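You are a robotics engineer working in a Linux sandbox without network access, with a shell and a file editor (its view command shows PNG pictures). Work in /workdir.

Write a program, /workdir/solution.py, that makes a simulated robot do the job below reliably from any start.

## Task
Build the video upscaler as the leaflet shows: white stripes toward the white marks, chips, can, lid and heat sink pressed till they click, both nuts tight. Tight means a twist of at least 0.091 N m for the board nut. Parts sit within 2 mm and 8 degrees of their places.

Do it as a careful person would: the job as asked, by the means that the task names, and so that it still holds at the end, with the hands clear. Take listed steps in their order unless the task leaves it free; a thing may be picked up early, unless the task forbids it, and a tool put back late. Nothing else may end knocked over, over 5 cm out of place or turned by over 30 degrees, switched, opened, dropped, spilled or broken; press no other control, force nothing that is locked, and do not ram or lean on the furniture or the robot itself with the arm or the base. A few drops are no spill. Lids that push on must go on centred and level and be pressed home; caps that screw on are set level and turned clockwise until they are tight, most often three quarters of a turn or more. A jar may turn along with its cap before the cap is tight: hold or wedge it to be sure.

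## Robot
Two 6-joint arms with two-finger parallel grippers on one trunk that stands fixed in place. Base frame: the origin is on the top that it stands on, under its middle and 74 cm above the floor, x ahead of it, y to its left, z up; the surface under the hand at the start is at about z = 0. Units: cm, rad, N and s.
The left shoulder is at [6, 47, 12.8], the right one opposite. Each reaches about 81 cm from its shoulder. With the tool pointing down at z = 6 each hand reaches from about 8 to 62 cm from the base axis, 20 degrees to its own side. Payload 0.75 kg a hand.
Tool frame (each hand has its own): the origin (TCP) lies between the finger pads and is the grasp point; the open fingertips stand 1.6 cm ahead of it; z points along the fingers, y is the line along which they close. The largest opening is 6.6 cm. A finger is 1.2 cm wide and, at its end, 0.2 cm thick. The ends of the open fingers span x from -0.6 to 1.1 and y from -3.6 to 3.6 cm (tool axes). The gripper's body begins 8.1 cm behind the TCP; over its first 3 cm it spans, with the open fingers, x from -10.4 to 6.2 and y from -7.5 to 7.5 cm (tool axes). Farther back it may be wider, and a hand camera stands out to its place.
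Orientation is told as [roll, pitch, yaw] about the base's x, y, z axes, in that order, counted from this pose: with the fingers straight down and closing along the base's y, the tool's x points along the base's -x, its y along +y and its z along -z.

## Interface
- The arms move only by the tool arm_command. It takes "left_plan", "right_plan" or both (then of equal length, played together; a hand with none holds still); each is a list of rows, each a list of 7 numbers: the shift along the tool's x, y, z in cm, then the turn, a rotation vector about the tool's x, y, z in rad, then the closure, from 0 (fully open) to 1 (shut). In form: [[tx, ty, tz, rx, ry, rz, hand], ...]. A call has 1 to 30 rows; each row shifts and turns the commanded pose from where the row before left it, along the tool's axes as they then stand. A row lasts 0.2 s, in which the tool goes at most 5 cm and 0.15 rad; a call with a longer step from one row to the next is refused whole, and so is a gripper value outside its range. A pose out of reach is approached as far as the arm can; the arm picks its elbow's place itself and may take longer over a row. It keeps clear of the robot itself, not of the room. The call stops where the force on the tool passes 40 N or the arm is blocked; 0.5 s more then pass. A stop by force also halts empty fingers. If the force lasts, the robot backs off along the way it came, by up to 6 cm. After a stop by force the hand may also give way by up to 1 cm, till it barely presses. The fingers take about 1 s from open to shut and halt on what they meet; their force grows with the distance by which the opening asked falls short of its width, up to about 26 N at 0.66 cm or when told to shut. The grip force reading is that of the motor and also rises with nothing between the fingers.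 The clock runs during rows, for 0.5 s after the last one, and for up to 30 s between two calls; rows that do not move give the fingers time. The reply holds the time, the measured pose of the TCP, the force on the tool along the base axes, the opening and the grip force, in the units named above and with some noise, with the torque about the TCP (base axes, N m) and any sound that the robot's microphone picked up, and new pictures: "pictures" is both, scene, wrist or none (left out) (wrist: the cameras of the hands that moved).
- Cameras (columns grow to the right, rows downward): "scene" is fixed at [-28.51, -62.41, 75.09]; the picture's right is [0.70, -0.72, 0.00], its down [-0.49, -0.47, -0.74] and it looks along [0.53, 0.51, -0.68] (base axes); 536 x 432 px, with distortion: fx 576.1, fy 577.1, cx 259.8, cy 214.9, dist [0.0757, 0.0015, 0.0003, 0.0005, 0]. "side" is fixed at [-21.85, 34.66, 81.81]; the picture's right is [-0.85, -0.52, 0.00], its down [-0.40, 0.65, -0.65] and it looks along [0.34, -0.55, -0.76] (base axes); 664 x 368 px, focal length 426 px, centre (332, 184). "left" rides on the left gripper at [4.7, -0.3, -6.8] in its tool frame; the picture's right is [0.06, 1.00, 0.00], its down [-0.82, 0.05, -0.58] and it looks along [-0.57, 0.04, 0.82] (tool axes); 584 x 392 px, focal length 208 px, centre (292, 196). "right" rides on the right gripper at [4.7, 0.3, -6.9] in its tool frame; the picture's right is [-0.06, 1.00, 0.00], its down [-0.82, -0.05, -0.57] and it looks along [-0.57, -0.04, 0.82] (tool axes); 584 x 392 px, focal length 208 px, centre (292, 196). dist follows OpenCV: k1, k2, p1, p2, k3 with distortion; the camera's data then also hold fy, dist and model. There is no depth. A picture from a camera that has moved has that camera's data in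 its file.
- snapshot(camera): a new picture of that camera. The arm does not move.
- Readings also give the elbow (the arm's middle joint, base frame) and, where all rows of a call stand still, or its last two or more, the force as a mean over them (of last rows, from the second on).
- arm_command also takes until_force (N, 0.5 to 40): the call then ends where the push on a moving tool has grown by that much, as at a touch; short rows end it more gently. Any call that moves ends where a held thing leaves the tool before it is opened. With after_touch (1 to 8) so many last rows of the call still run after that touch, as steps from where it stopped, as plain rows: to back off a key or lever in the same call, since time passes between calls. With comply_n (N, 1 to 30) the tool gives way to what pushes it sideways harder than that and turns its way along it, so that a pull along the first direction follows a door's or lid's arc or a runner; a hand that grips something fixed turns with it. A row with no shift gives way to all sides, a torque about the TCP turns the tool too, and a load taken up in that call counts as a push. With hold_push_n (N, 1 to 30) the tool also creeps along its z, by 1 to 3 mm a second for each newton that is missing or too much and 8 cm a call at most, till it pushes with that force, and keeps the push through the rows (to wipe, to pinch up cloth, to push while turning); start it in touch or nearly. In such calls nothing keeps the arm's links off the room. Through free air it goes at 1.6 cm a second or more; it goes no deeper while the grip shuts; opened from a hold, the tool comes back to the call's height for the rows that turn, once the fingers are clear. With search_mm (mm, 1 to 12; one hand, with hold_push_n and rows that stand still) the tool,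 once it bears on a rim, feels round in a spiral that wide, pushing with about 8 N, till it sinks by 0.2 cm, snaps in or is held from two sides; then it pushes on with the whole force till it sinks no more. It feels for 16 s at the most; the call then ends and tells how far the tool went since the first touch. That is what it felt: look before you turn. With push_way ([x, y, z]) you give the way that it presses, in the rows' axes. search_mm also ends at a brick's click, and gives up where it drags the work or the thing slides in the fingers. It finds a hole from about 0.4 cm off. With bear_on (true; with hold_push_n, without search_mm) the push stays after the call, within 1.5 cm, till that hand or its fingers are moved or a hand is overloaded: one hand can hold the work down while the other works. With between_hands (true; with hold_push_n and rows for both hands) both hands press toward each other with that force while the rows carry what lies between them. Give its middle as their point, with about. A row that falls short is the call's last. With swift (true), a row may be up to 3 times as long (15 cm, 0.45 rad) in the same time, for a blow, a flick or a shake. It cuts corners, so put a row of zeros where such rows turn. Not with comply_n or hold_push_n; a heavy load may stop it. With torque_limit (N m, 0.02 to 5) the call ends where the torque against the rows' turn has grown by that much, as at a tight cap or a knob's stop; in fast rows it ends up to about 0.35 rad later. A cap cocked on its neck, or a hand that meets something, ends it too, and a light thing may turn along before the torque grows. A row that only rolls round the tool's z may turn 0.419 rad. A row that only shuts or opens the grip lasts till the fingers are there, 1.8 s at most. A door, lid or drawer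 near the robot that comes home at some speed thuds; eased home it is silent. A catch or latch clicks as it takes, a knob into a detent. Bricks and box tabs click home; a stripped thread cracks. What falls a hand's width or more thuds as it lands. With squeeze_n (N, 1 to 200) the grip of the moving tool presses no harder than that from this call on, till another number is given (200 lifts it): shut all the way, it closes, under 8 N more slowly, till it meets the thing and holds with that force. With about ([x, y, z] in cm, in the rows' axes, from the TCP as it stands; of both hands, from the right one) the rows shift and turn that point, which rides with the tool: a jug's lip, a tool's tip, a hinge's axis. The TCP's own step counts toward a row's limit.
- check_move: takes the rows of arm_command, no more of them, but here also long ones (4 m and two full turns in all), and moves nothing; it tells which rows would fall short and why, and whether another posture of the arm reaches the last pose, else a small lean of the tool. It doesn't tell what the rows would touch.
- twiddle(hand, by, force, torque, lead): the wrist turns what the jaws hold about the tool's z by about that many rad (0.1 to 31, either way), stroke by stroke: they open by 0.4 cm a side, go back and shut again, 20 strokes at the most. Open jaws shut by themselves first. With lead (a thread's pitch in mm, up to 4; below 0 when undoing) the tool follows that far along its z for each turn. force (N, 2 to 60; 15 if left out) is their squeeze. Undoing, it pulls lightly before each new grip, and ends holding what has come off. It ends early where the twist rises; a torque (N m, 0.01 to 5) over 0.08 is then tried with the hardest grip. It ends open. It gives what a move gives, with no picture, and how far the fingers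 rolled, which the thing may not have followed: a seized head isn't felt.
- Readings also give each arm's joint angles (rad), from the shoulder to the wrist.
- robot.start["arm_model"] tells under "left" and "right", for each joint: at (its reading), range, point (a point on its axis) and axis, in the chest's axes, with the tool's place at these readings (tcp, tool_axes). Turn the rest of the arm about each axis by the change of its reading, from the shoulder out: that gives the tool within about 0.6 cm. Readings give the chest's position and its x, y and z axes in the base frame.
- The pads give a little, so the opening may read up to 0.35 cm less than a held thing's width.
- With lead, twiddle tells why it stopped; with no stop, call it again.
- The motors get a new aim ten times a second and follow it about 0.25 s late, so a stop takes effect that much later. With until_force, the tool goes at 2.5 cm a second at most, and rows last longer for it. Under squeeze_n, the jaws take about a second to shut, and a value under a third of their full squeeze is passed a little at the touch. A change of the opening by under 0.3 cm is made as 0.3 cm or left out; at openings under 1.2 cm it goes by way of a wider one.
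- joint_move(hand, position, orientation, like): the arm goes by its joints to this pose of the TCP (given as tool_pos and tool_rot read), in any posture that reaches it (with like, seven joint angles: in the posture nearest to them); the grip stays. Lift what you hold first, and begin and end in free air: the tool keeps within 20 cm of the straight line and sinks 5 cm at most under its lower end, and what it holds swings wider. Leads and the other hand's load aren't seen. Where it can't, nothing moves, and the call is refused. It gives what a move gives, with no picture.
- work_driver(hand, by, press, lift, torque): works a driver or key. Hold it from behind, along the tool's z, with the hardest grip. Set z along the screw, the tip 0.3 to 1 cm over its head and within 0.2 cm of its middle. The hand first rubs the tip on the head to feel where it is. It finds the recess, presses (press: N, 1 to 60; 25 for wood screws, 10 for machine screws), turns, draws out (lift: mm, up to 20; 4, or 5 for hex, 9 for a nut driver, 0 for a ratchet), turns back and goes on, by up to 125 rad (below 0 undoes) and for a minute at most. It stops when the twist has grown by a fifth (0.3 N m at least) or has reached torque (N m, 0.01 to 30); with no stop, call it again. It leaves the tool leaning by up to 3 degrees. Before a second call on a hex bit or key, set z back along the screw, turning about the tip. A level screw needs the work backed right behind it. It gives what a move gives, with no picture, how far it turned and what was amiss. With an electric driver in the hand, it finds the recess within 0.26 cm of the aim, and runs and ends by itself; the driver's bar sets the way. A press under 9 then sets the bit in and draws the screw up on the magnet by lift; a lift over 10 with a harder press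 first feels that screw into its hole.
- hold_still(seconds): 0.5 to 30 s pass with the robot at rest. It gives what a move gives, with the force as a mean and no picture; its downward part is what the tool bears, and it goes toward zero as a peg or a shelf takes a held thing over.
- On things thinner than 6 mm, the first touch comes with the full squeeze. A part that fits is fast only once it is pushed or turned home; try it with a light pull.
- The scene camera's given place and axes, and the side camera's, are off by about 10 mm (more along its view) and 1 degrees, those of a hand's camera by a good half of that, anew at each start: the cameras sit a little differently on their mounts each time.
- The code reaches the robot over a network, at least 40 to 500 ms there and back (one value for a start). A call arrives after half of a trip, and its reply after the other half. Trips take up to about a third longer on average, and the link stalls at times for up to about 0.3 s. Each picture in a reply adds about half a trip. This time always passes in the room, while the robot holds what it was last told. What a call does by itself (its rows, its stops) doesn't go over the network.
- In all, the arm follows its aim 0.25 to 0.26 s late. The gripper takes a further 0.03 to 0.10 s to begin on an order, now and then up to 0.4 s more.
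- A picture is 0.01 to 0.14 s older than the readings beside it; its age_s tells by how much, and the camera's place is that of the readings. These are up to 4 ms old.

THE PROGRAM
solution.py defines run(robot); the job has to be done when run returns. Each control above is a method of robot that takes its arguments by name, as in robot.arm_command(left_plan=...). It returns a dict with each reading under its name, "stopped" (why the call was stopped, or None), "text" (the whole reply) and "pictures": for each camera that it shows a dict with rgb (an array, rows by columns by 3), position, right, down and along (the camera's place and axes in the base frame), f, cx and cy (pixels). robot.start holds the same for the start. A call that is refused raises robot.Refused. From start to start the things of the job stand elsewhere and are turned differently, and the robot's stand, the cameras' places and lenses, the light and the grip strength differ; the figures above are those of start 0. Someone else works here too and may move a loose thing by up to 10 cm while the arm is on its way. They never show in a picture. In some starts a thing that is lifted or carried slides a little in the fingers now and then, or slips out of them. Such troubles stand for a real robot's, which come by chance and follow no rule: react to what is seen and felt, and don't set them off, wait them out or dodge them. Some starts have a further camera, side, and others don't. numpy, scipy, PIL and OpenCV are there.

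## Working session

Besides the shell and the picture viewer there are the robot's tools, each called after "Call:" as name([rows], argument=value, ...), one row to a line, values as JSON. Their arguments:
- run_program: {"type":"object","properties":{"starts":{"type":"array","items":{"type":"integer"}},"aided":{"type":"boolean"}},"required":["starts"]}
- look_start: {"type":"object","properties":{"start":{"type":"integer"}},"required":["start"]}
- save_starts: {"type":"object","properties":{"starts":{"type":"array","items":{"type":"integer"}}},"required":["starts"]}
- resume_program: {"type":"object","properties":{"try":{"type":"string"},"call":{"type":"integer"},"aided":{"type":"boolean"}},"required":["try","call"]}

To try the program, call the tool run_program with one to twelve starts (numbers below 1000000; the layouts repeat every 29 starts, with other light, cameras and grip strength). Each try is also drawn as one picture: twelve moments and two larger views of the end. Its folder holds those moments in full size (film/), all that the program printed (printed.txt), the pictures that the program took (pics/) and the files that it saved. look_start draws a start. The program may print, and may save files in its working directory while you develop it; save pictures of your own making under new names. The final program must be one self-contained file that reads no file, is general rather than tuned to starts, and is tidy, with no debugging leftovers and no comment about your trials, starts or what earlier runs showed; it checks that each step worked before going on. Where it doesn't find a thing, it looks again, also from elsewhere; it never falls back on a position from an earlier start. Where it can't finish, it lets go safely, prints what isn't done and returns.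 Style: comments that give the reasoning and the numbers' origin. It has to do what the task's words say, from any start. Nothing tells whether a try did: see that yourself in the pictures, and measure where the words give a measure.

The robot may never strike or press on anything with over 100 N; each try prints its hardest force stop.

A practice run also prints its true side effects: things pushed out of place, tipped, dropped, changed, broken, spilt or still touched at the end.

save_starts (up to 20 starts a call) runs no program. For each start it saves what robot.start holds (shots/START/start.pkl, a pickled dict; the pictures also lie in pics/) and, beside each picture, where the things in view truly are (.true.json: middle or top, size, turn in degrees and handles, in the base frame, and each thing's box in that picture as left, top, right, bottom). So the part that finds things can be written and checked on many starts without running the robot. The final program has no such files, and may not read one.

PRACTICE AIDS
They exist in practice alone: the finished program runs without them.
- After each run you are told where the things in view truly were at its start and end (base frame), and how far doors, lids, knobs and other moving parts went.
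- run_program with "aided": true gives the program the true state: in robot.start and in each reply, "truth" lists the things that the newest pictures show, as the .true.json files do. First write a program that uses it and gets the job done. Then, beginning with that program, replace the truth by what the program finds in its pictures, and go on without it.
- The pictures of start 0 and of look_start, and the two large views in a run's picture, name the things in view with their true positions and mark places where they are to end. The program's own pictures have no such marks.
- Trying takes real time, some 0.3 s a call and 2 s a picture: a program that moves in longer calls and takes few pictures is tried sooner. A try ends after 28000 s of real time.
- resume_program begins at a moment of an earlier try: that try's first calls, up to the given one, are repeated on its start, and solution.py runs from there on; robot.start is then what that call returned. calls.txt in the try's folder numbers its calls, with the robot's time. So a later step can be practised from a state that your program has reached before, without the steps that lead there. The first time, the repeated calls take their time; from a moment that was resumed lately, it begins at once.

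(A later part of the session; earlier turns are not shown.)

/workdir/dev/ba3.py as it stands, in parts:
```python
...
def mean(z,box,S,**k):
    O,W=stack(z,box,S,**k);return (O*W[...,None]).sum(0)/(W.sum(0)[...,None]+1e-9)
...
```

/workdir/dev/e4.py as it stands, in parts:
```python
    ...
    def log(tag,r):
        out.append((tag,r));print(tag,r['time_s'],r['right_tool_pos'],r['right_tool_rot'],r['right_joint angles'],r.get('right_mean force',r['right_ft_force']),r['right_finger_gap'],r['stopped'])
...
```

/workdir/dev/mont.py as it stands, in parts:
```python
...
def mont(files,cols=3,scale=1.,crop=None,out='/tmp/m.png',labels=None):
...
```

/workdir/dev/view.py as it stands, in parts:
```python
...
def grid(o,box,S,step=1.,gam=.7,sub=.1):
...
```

```bash
cd /workdir; ls; ls dev runs; cat dev/base.py; cat dev/kin.py; cat dev/geo.py; cat dev/mont.py
```

```text
dev
pics
runs
shots
solution.py
start0
dev:
M31.pkl
M31b.pkl
M31c.pkl
MT0.pkl
ba.py
ba2.py
ba3.py
base.py
e1.py
e2.py
e3.py
e4.py
geo.py
kin.py
mont.py
tray1.py
tray2.py
view.py

runs:
003_start1
004_start3
005_start31
006_start3
006_start31
007_start31
import numpy as np, pickle, time, os
from scipy.spatial.transform import Rotation as Rot
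R0=np.diag([-1.,1,-1])
def rpy2R(r): return Rot.from_euler('xyz',r).as_matrix()@R0
def R2rpy(R): return Rot.from_matrix(R@R0).as_euler('xyz')
class Arm:
    def __init__(s,robot,side):
        s.robot=robot; s.side=side; s.last=robot.start; s.grip=0.
        s.p,s.R=s.meas(); s.log=[]
    def meas(s):
        return np.array(s.last[s.side+'_tool_pos'],float),rpy2R(s.last[s.side+'_tool_rot'])
    def rows(s,p,R,step=3.,astep=.14,grip=None):
        g=s.grip if grip is None else grip
        rv=Rot.from_matrix(s.R.T@R).as_rotvec(); d=np.array(p)-s.p
        n=int(max(1,np.ceil(np.linalg.norm(d)/step),np.ceil(np.linalg.norm(rv)/astep)))
        out=[]
        for k in range(n):
            Rk=s.R@Rot.from_rotvec(rv*k/n).as_matrix()
            out.append([*(Rk.T@d/n).tolist(),*(rv/n).tolist(),g])
        return out
    def go(s,p,R,step=3.,astep=.14,grip=None,pic=False,wait=0,**kw):
        rows=s.rows(p,R,step,astep,grip)
        if grip is not None: s.grip=grip
        rows+= [[0,0,0,0,0,0,s.grip]]*wait
        while rows:
            a,rows=rows[:30],rows[30:]
            k=dict(kw)
            if pic and not rows: k['pictures']='wrist'
            s.last=s.robot.arm_command(**{s.side+'_plan':a},**k)
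            if s.last['stopped']: break
        s.p=np.array(p,float); s.R=R
        s.log.append((s.p.copy(),s.R.copy(),s.last))
        return s.last
import numpy as np
from scipy.spatial.transform import Rotation as Rot
IDX=[0,1,3,4,5,6]
class Kin:
    def __init__(s,start,side='right'):
        m=start['arm_model'][side];s.at=np.array(m['at'])[IDX];s.pt=np.array(m['point'])[IDX]+start['chest position'];s.ax=np.array(m['axis'])[IDX]
        s.ax/=np.linalg.norm(s.ax,axis=1)[:,None]
        s.T=np.eye(4);s.T[:3,:3]=Rot.from_matrix(np.array(m['tool_axes']).T).as_matrix();s.T[:3,3]=np.array(m['tcp'])+start['chest position']
    def fk(s,q,jac=False):
        M=np.eye(4);A=[];P=[]
        for i in range(6):
            A.append(M[:3,:3]@s.ax[i]);P.append(M[:3,:3]@s.pt[i]+M[:3,3])
            R=Rot.from_rotvec(s.ax[i]*(q[i]-s.at[i])).as_matrix();E=np.eye(4);E[:3,:3]=R;E[:3,3]=s.pt[i]-R@s.pt[i];M=M@E
        M=M@s.T
        if not jac: return M
        A=np.array(A);return M,np.r_[np.cross(A,M[:3,3]-np.array(P)).T,A.T]
    def ik(s,M,q):
        q=np.array(q,float)
        for _ in range(20):
            N,J=s.fk(q,True);e=np.r_[M[:3,3]-N[:3,3],Rot.from_matrix(M[:3,:3]@N[:3,:3].T).as_rotvec()]
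            d=np.linalg.solve(J,e);q+=d*min(1,.4/(abs(d).max()+1e-12))
            if abs(d).max()<1e-7: break
        return q
import numpy as np, cv2, pickle
from scipy.spatial.transform import Rotation as Rot
from scipy.optimize import least_squares
F=207.8;CX=291.5;CY=195.5
def T(R=np.eye(3),p=(0,0,0)):
    M=np.eye(4);M[:3,:3]=R;M[:3,3]=p;return M
def Tz(yaw,p): return T(Rot.from_euler('z',yaw).as_matrix(),p)
def inv(M): return T(M[:3,:3].T,-M[:3,:3].T@M[:3,3])
def camT(p):
    C=np.c_[p['right'],p['down'],p['along']];u,s,v=np.linalg.svd(C);return T(u@v,p['position'])
def ap(M,X): return np.asarray(X,float)@M[:3,:3].T+M[:3,3]
def proj(M,X):
    "M: object->camera"
    x=ap(M,X);return np.stack([CX+F*x[...,0]/x[...,2],CY+F*x[...,1]/x[...,2]],-1)
def expT(v): return T(Rot.from_rotvec(v[3:]).as_matrix(),v[:3])
def logT(M): return np.r_[M[:3,3],Rot.from_matrix(M[:3,:3]).as_rotvec()]
def ortho(img,M,z,x0,x1,y0,y1,s,interp=cv2.INTER_CUBIC):
    xs=x0+(np.arange(int(round((x1-x0)*s)))+.5)/s; ys=y1-(np.arange(int(round((y1-y0)*s)))+.5)/s
    X,Y=np.meshgrid(xs,ys);P=np.stack([X,Y,np.full_like(X,z)],-1)
    uv=proj(M,P).astype(np.float32);d=ap(M,P)[...,2]
    o=cv2.remap(img,uv[...,0],uv[...,1],interp)
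    ok=(d>1)&(uv[...,0]>1)&(uv[...,0]<582)&(uv[...,1]>1)&(uv[...,1]<390)
    return o,ok,uv
def fingermask(ims):
    g=np.stack([i.max(2) for i in ims]).astype(np.float32)
    c=np.stack([i.max(2).astype(int)-i.min(2) for i in ims])
    m=(np.percentile(c,75,0)<18)&(np.median(g,0)<110); m[:150]=0
    return cv2.dilate(m.astype(np.uint8),np.ones((9,9)))
import sys
from PIL import Image, ImageDraw
def mont(files,cols=3,scale=1.,crop=None,out='/tmp/m.png',labels=None):
    ims=[]
    for i,f in enumerate(files):
        im=Image.open(f).convert('RGB') if isinstance(f,str) else Image.fromarray(f)
        if crop: im=im.crop(crop)
        if scale!=1: im=im.resize((int(im.width*scale),int(im.height*scale)),Image.LANCZOS)
        l=labels[i] if labels else (f.split('/')[-1] if isinstance(f,str) else str(i))
        ImageDraw.Draw(im).text((3,3),l,fill=(255,255,0)); ims.append(im)
    W=max(i.width for i in ims);H=max(i.height for i in ims)
    M=Image.new('RGB',(W*min(cols,len(ims)),H*((len(ims)+cols-1)//cols)))
    for k,im in enumerate(ims): M.paste(im,((k%cols)*W,(k//cols)*H))
    M.save(out)
if __name__=='__main__':
    a=sys.argv[1:]
    crop=None if a[3]=='-' else tuple(map(int,a[3].split(',')))
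    mont(a[4:],int(a[1]),float(a[2]),crop,a[0])
```

```bash
cd /workdir; cat dev/e4.py; cat dev/tray1.py; cat dev/tray2.py; cat dev/view.py; cat dev/ba3.py
```

```text
def run(robot):
    a=Arm(robot,'right');l=Arm(robot,'left');out=[]
    R=rpy2R([0,0,np.pi/2])
    def log(tag,r):
        out.append((tag,r));print(tag,r['time_s'],r['right_tool_pos'],r['right_tool_rot'],r['right_joint angles'],r.get('right_mean force',r['right_ft_force']),r['right_finger_gap'],r['stopped'])
    log('up',a.go([30,-40,18],rpy2R([0,0,.6])))
    for g in (0,.2,.4,.55,.7,.8,1):
        log('gap',a.go(a.p,a.R,grip=g,pic=True,wait=3))
    a.go([20,-20,18],R,grip=.7);a.go([18,4,10],R)
    for i in range(10): log('zero',robot.arm_command(right_plan=[[0,0,0,0,0,0,.7]]))
    for i in range(6): log('hold',robot.hold_still(seconds=.5))
    for i in range(10): log('tiny',robot.arm_command(right_plan=[[0,.002*(-1)**i,0,0,0,0,.7]]))
    for i in range(12): log('down',robot.arm_command(right_plan=[[0,0,.1,0,0,0,.7]]))
    a.p[2]-=1.2
    a.go([18,-4,16],rpy2R([0,0,np.pi]))
    l.go([22,25,20],rpy2R([0,0,-np.pi/2]))
    l.go([20,14,12],rpy2R([0,-1.2,-np.pi/2]));log('side',l.go([18,8,15],rpy2R([0,-1.2,-np.pi/2]),pic=True,wait=2))
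    log('side',l.go([18,4,17],rpy2R([0,-1.2,-np.pi/2]),pic=True,wait=2))
    a.go([18,-4,16],rpy2R([0,0,np.pi*.6]))
    log('side',l.go([18,4,17],rpy2R([0,-1.2,-np.pi/2]),pic=True,wait=2))
    l.go([22,25,20],rpy2R([0,0,-np.pi/2]))
    a.go([18.2,.3,8],R,grip=1,wait=2)
    a.go([18.2,.3,5],R)
    for i in range(22): log('push',robot.arm_command(right_plan=[[0,0,.2,0,0,0,1]]))
    for i in range(11): log('back',robot.arm_command(right_plan=[[0,0,-.4,0,0,0,1]]))
    log('until',robot.arm_command(right_plan=[[0,0,.15,0,0,0,1]]*20,until_force=5))
    log('zero',robot.arm_command(right_plan=[[0,0,0,0,0,0,1]]*2))
    for n in (5,15,28):
        r=robot.arm_command(right_plan=[[0,0,0,0,0,0,1]]*8,hold_push_n=n);log(f'hp{n}',r)
        log('zero',robot.arm_command(right_plan=[[0,0,0,0,0,0,1]]*2))
    print(r['text'])
    for i in range(8): log('back',robot.arm_command(right_plan=[[0,0,-.4,0,0,0,1]]))
    pickle.dump(out,open('log.pkl','wb'))
import sys; sys.path.insert(0,'dev')
from geo import *; from base import *; from kin import *
np.set_printoptions(precision=3,suppress=True,linewidth=160)
L=pickle.load(open('runs/005_start31/log.pkl','rb'));st=pickle.load(open('shots/31/start.pkl','rb'))
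ims=[l[2]['pictures']['right']['rgb'] for l in L]
K=Kin(st);M=pickle.load(open('dev/M31c.pkl','rb'))
Q=np.array([np.array(l[2]['right_joint angles'])[IDX] for l in L])
RD=[T(rpy2R(l[2]['right_tool_rot']),l[2]['right_tool_pos']) for l in L]
Q=np.array([K.ik(r,q) for r,q in zip(RD,Q)])
X0=expT(np.array([ 4.651,0.264,-6.868,-0.468,-0.498,1.576]))
ks=sorted(M);B=Tz(np.radians(-75),[18.4,-.2,1.4])
def cam(x,k): return K.fk(Q[k]+x[:6])@X0@expT(x[6:12])
def res(x):
    o=[logT(M[k]@inv(B@expT(x[12:18]))@cam(x,k))*[1,1,1,10,10,10] for k in ks]
    return np.r_[np.ravel(o),x[:12]*.05,x[12:]*[3,3,1,100,100,10]]
r=least_squares(res,np.zeros(18));print(r.x.reshape(3,6),r.fun[:-18].reshape(-1,6).std(0))
TR=Tz(np.radians(-90),[13,-25,0])
MT={k:inv(cam(r.x,k))@TR for k in range(55)}
pickle.dump(MT,open('dev/MT0.pkl','wb'))
import os;os.environ['MF']='dev/MT0.pkl'
import sys; sys.path.insert(0,'dev')
from view import *
MT=dict(ba3.M)
G=Tz(0.02,[0.1,.35,0])
parts=dict(long=((-5,6.6),1.55,3,1.1),f1=((-6,2),1.55,2,1.1),f2=((-6,-2.6),1.55,2,1.1),can=((-6.2,-7),1.7,1.5,1.1),lid=((-.2,-6.2),1.2,2.2,1.9),sink=((-.2,-.6),2.6,1.6,1.1),nut=((7.2,6.8),1.6,1.1,1.1),out=((6.2,-2.4),1.9,2.3,2.5))
def aligned(name,S=60,z=None,hx=None,hy=None,top=14):
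    c,z0,hx0,hy0=parts[name];z=z or z0;hx=hx or hx0;hy=hy or hy0
    ba3.M.clear();ba3.M.update({k:m@G@Tz(0,[*c,0]) for k,m in MT.items()})
    box=(-hx,hx,-hy,hy);O,W=stack(z,box,S)
    w=W.min((1,2));ks=np.argsort(-w)[:top];ks=ks[w[ks]>0];O=O[ks];w=w[ks]**.5
    ref=(O*w[:,None,None,None]).sum(0)/w.sum()
    for it in range(2):
        A=[]
        for o in O:
            Wm=np.eye(2,3,dtype=np.float32)
            try: cv2.findTransformECC(ref.mean(2).astype(np.float32),o.mean(2),Wm,cv2.MOTION_TRANSLATION,(3,50,1e-4),None,5)
            except Exception: pass
            if abs(Wm[:,2]).max()>.12*S: Wm=np.eye(2,3,dtype=np.float32)
            A.append(cv2.warpAffine(o,Wm,o.shape[1::-1],flags=cv2.INTER_CUBIC|cv2.WARP_INVERSE_MAP,borderMode=cv2.BORDER_REPLICATE))
        ref=(np.array(A)*w[:,None,None,None]).sum(0)/w.sum()
    return ref,box
if __name__=='__main__':
    O=[]
    for n in ['long','f1','can','sink']:
        o,box=aligned(n,150);O.append(grid(o,box,150,gam=.6 if n=='sink' else .9))
    mont(O,2)
    O=[]
    for n,k in [('lid',{}),('nut',{}),('out',{}),('out',dict(z=.56,hy=5.6))]:
        S=70 if k else 130;o,box=aligned(n,S,**k);O.append(grid(o,box,S,gam=1))
    mont(O,4,out='/tmp/m2.png')
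import sys; sys.path.insert(0,'dev')
import ba3
from ba3 import *
from mont import mont
import os
ba3.M.clear();ba3.M.update(pickle.load(open(os.environ.get("MF","dev/M31c.pkl"),"rb")))
def grid(o,box,S,step=1.,gam=.7,sub=.1):
    o=(np.clip(o/255,0,1)**gam*255).astype(np.uint8).copy()
    for x in np.arange(np.ceil(box[0]/sub),box[1]/sub)*sub:
        u=int(round((x-box[0])*S-.5));big=abs(x/step-round(x/step))<1e-6
        cv2.line(o,(u,o.shape[0]-(12 if big else 5)),(u,o.shape[0]),(255,255,0),1)
        if big: cv2.putText(o,f'{x:g}',(u-8,o.shape[0]-15),0,.4,(255,255,0))
    for y in np.arange(np.ceil(box[2]/sub),box[3]/sub)*sub:
        v=int(round((box[3]-y)*S-.5));big=abs(y/step-round(y/step))<1e-6
        cv2.line(o,(0,v),(12 if big else 5,v),(255,255,0),1)
        if big: cv2.putText(o,f'{y:g}',(14,v+4),0,.4,(255,255,0))
    return o
if __name__=='__main__':
    box=tuple(map(float,sys.argv[1].split(',')));S=float(sys.argv[2]);cols=int(sys.argv[3]);zs=list(map(float,sys.argv[4:]))
    mont([grid(mean(z,box,S),box,S) for z in zs],cols,labels=[str(z) for z in zs])
import sys; sys.path.insert(0,'dev')
from geo import *
L=pickle.load(open('runs/005_start31/log.pkl','rb'))
ims=[l[2]['pictures']['right']['rgb'] for l in L]
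M=pickle.load(open('dev/M31b.pkl','rb'))
fm=fingermask([ims[k] for k in M])
def stack(z,box,S,ks=None,minres=0):
    O=[];W=[]
    for k in ks or M:
        o,ok,uv=ortho(ims[k].astype(np.float32),M[k],z,*box,S)
        ok&=cv2.remap(fm,uv[...,0],uv[...,1],cv2.INTER_NEAREST)==0
        J=np.minimum(np.linalg.norm(np.gradient(uv,axis=0),axis=2),np.linalg.norm(np.gradient(uv,axis=1),axis=2))*S
        O.append(o);W.append(ok*(J>minres)*J**4)
    return np.array(O),np.array(W)
def mean(z,box,S,**k):
    O,W=stack(z,box,S,**k);return (O*W[...,None]).sum(0)/(W.sum(0)[...,None]+1e-9)
if __name__=='__main__':
    S=30;box=(-11,11,-8,8);o=mean(1.,box,S);b=o[...,2]-.5*o[...,0]-.5*o[...,1]
    def edge(p0,p1,n):
        P=[]
        for t in np.linspace(0,1,40):
            c=np.array(p0)*(1-t)+np.array(p1)*t;s=np.arange(-.8,.8,.01);Q=c+s[:,None]*np.array(n)
            v=cv2.remap(b.astype(np.float32),((Q[:,0]-box[0])*S-.5).astype(np.float32)[None],((box[3]-Q[:,1])*S-.5).astype(np.float32)[None],cv2.INTER_CUBIC)[0]
            g=-np.gradient(cv2.GaussianBlur(v[None],(0,0),3)[0]);i=g.argmax();w=np.clip(g-.4*g[i],0,None)*(abs(s-s[i])<.15);P.append(c+(w@s/w.sum())*np.array(n))
        return np.array(P)
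    E=[edge((-8,6.4),(8,6.4),(0,1)),edge((-8,-5.5),(8,-5.5),(0,-1)),edge((9.1,-4.5),(9.1,5.5),(1,0)),edge((-8.9,-4.5),(-8.9,5.5),(-1,0))]
    def res(x):
        R=Rot.from_euler('z',x[2]).as_matrix()[:2,:2];Q=[(e-x[:2])@R for e in E]
        return np.r_[Q[0][:,1]-x[4],Q[1][:,1]+x[4],Q[2][:,0]-x[3],Q[3][:,0]+x[3]]
    r=least_squares(res,[0,0,0,9,6],loss='cauchy',f_scale=.02);print(r.x,np.median(abs(r.fun)))
    x=r.x;s=(x[3]-x[4])/3
    print('scale',x[3]/9,x[4]/6,s)
    s=(x[3]+x[4])/15.4
    G=Tz(x[2],[x[0],x[1],1.])
    M2={}
    for k in M:
        m=M[k]@G;m[:3,3]/=s;M2[k]=m   # origin on the PCB top
    pickle.dump(M2,open('dev/M31c.pkl','wb'))
```

```bash
cd /workdir; cat > /tmp/a.py <<'E'
import sys; sys.path.insert(0,'dev')
from geo import *; from mont import mont
L=pickle.load(open('runs/007_start31/log.pkl','rb'))
g=[(r['right_finger_gap'],r['pictures']['right']['rgb']) for t,r in L if t=='gap']
mont([x[1] for x in g],3,1.5,(130,150,460,392),labels=[str(x[0]) for x in g])
s=[r['pictures']['left']['rgb'] for t,r in L if t=='side']
mont(s,2,1.5,out='/tmp/m2.png')
E
python /tmp/a.py
```

```text
(no output)
```

View /tmp/m.png

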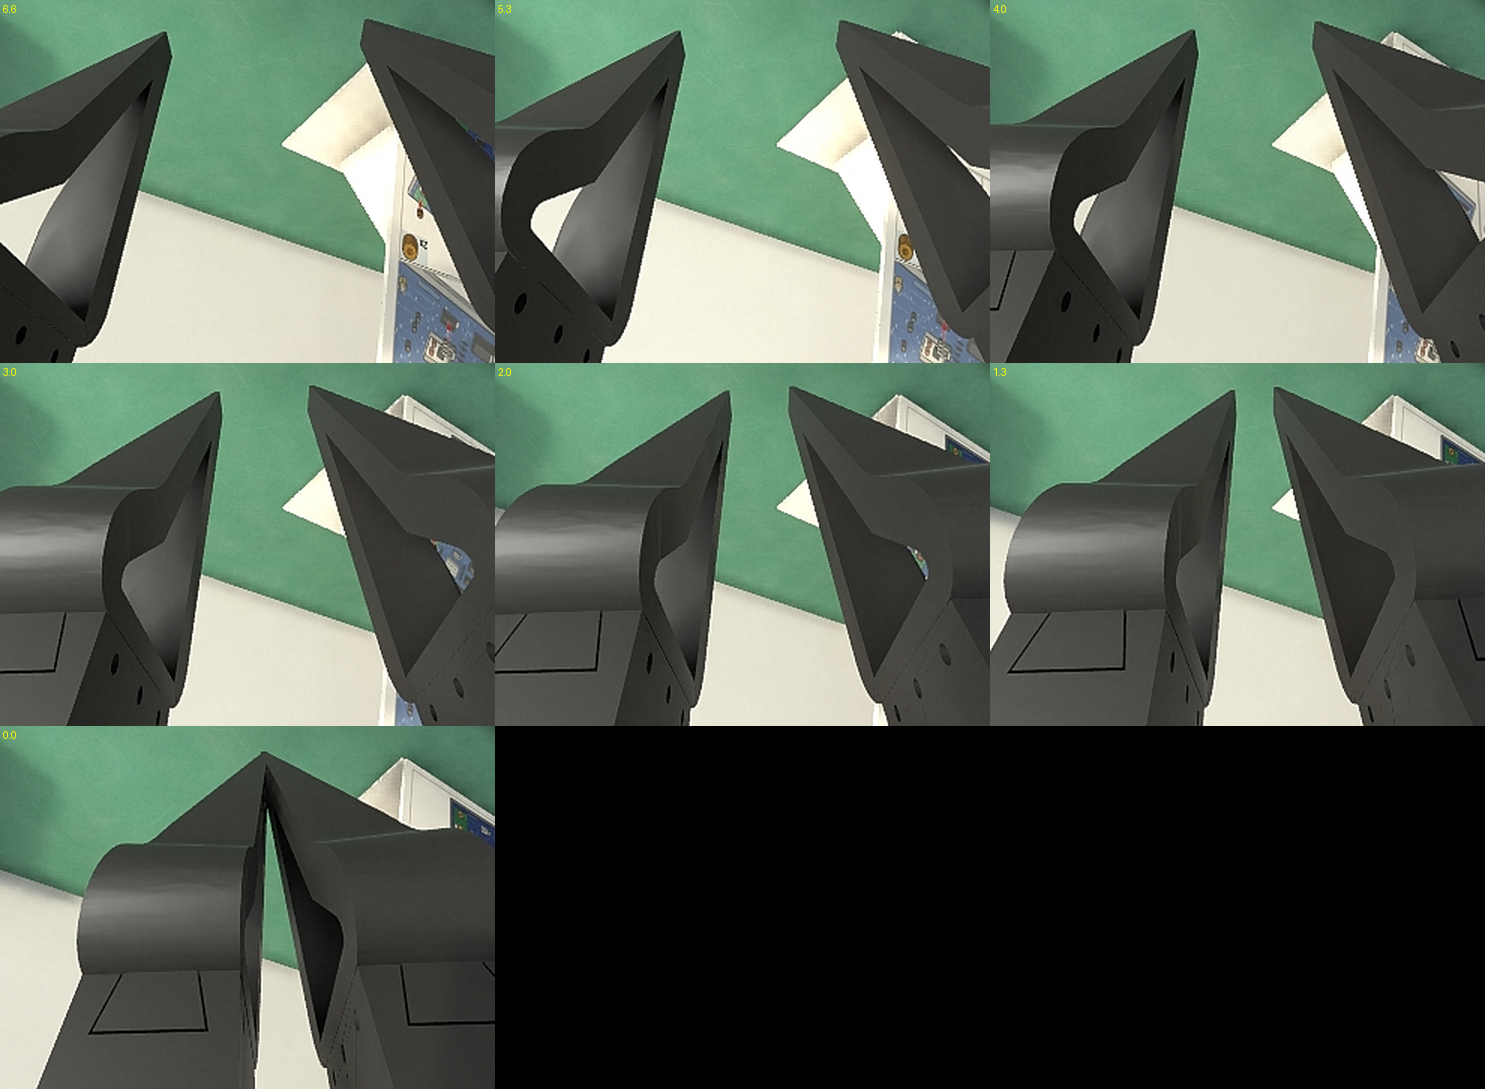

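View /tmp/m2.png

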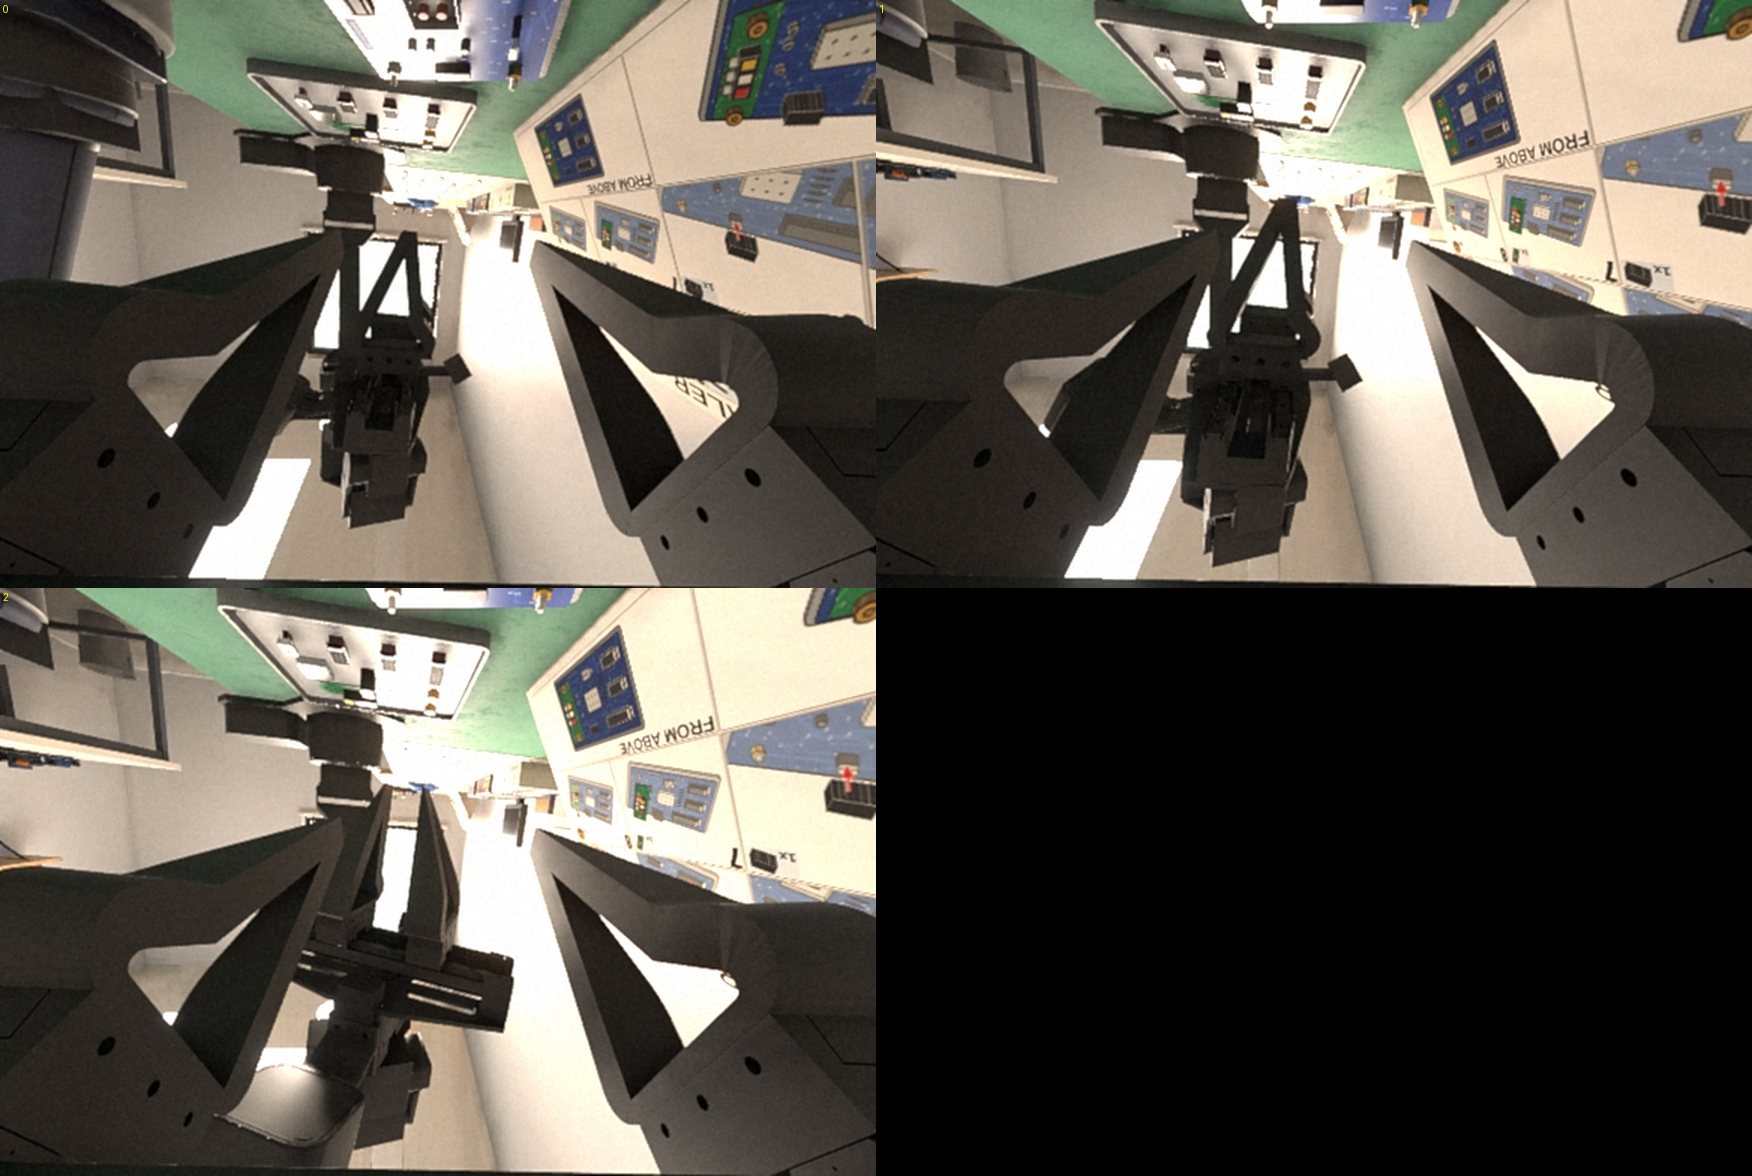

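View /workdir/start0/pics/000_scene.png

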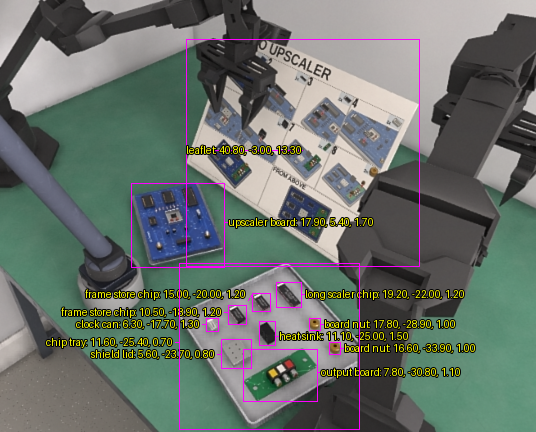

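```bash
cd /workdir; cat > dev/pads.py <<'E'
import sys; sys.path.insert(0,'dev')
from view import *
S=80;box=(-10,10,-7,7)
o=np.concatenate([mean(0.,(x,x+5,-7,7),S) for x in (-10,-5,0,5)],1)
np.save('dev/ortho80.npy',o.astype(np.float32))
mont([grid(o,box,S,gam=.8,sub=.5)],1)
E
time python dev/pads.py
```

```text
real	0m14.004s
user	0m11.465s
sys	0m2.909s
```

View /tmp/m.png

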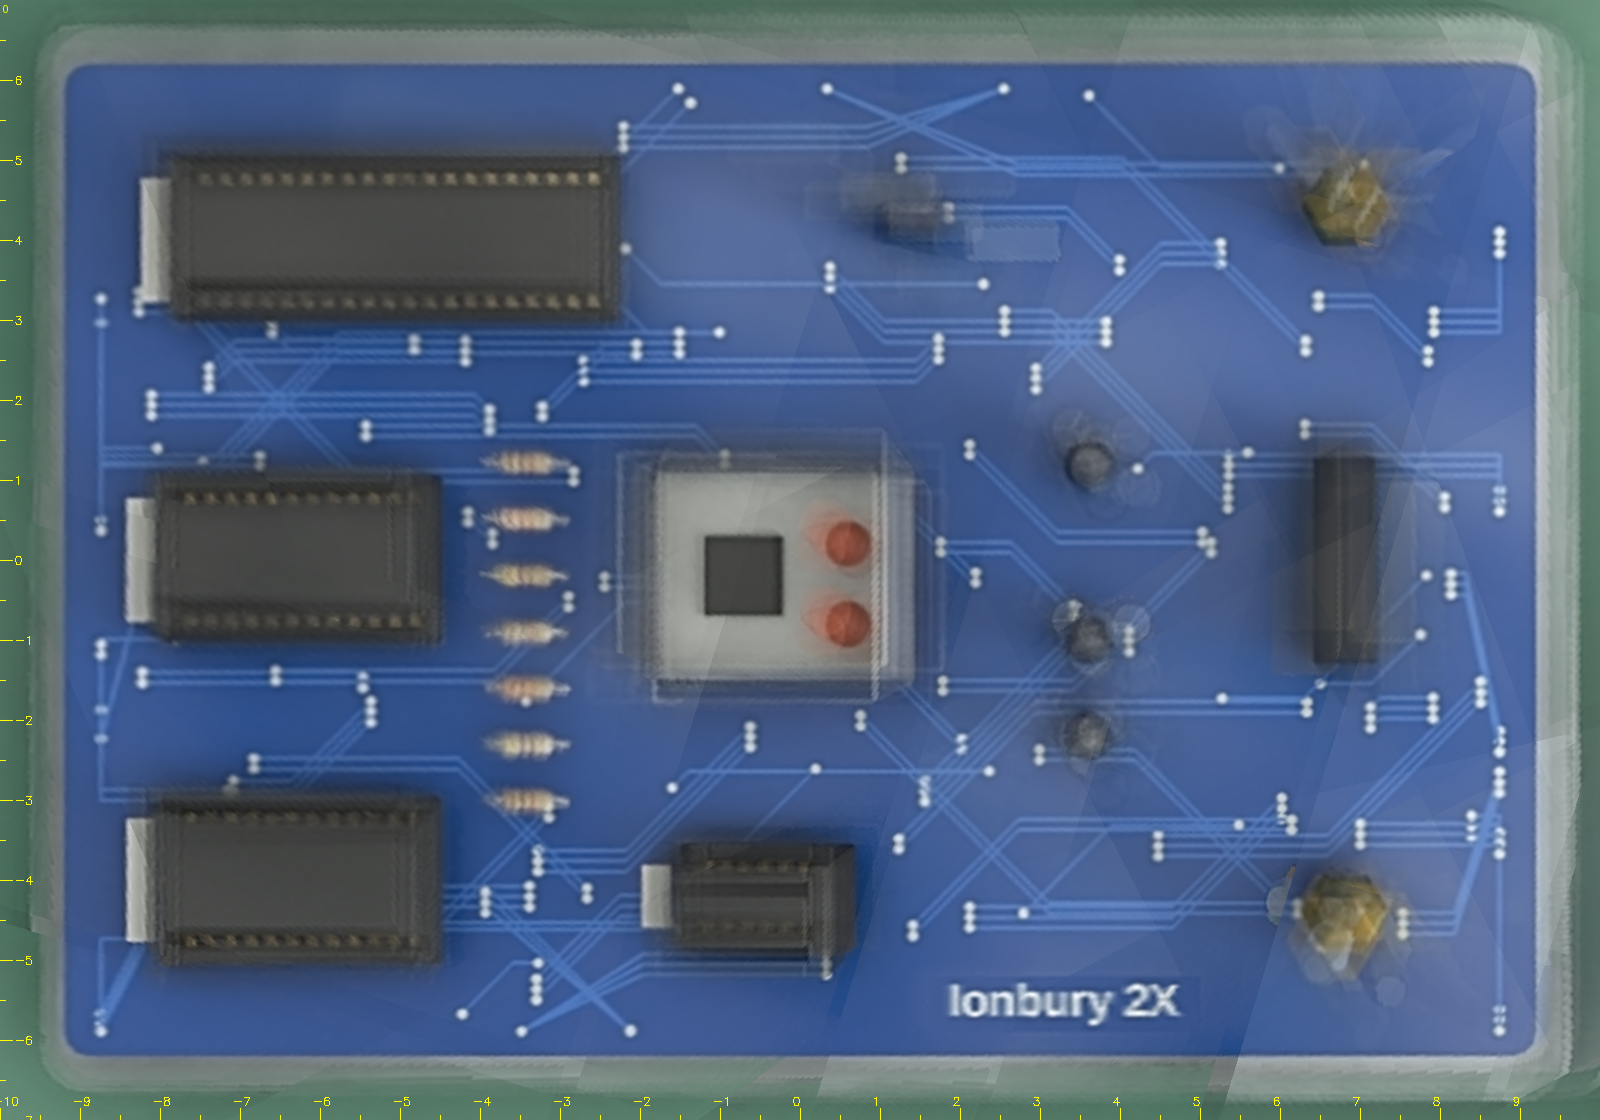

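```bash
cd /workdir; cat > dev/pads2.py <<'E'
import sys; sys.path.insert(0,'dev')
from geo import *; from mont import mont
from scipy import ndimage as ni
o=np.load('dev/ortho80.npy');S=80
r=o[...,0];th=r-cv2.medianBlur(r.astype(np.uint8),41)
lab,n=ni.label(th>55);P=[]
excl=[(-8.7,-2.05,2.8,5.2),(-8.7,-4.3,-1.2,1.35),(-8.7,-4.3,-5.2,-2.7),(-4.2,-2.8,-3.3,1.45),(-2.3,1.6,-1.8,1.7),(-2.2,.9,-5.3,-3.4),(1.7,5,-5.9,-5.1),(3,4.3,-2.7,1.9),(5.7,7.45,-5.5,-3.75),(6.2,7.7,3.7,5.5),(.8,3.4,3.6,4.7)]
for i,s in enumerate(ni.find_objects(lab)):
    m=lab[s]==i+1;cy=(s[0].start+s[0].stop)/2;cx=(s[1].start+s[1].stop)/2
    x=-10+cx/S;y=7-cy/S
    if abs(x)>9 or abs(y)>6.05 or any(a<x<b and c<y<d for a,b,c,d in excl): continue
    h=(s[0].stop-s[0].start)/S;w=(s[1].stop-s[1].start)/S
    if w>.19 or w<.1: continue
    k=int(round((h-.14)/.122))+1
    if k<1 or k>3: continue
    # isolated?
    y0,y1,x0,x1=s[0].start-12,s[0].stop+12,s[1].start-14,s[1].stop+14
    if ((lab[y0:y1,x0:x1]!=0)&(lab[y0:y1,x0:x1]!=i+1)).any(): continue
    if th[s].max()<110: continue
    W=np.clip(th[y0:y1,x0:x1]-40,0,None);yy,xx=np.mgrid[y0:y1,x0:x1]+.5
    P.append((-10+(W*xx).sum()/W.sum()/S,7-(W*yy).sum()/W.sum()/S,k,h))
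P=np.array(P);print(len(P),[ (k,P[P[:,2]==k,3].mean().round(3),P[P[:,2]==k,3].std().round(3)) for k in (1,2,3)])
np.save('dev/pads.npy',P[:,:3])
im=o.astype(np.uint8).copy()
for x,y,k,h in P: cv2.circle(im,(int((x+10)*S),int((7-y)*S)),18,[(255,0,0),(0,255,0),(255,255,0)][int(k)-1],2)
mont([im],1,.7)
E
python dev/pads2.py
```

```text
61 [(1, np.float64(0.136), np.float64(0.009)), (2, np.float64(0.257), np.float64(0.012)), (3, np.float64(0.391), np.float64(0.01))]
```

View /tmp/m.png

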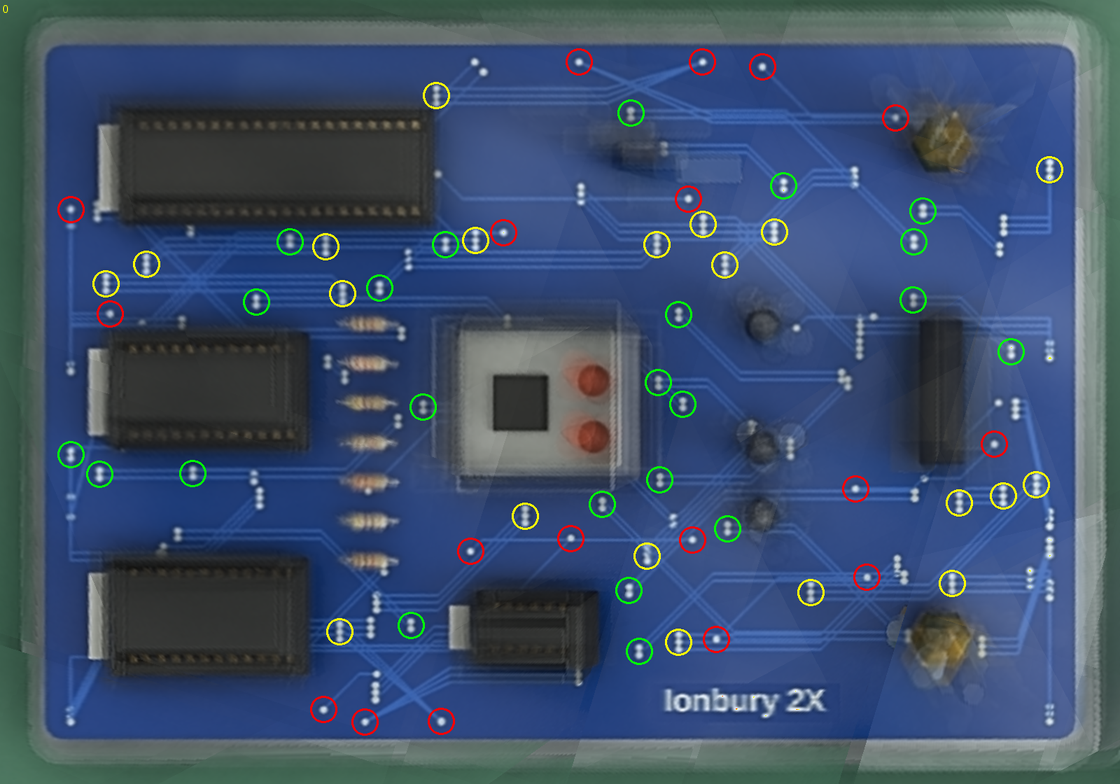

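```bash
cd /workdir; sed -i 's/lab,n=ni.label(th>55)/lab,n=ni.label(ni.binary_closing(th>55,np.ones((7,1))))/; s/s\[0\].start-12,s\[0\].stop+12,s\[1\].start-14,s\[1\].stop+14/s[0].start-8,s[0].stop+8,s[1].start-12,s[1].stop+12/; s/th\[s\].max()<110/th[s].max()<100/' dev/pads2.py; python dev/pads2.py
```

```text
78 [(1, np.float64(0.134), np.float64(0.011)), (2, np.float64(0.255), np.float64(0.013)), (3, np.float64(0.387), np.float64(0.014))]
```

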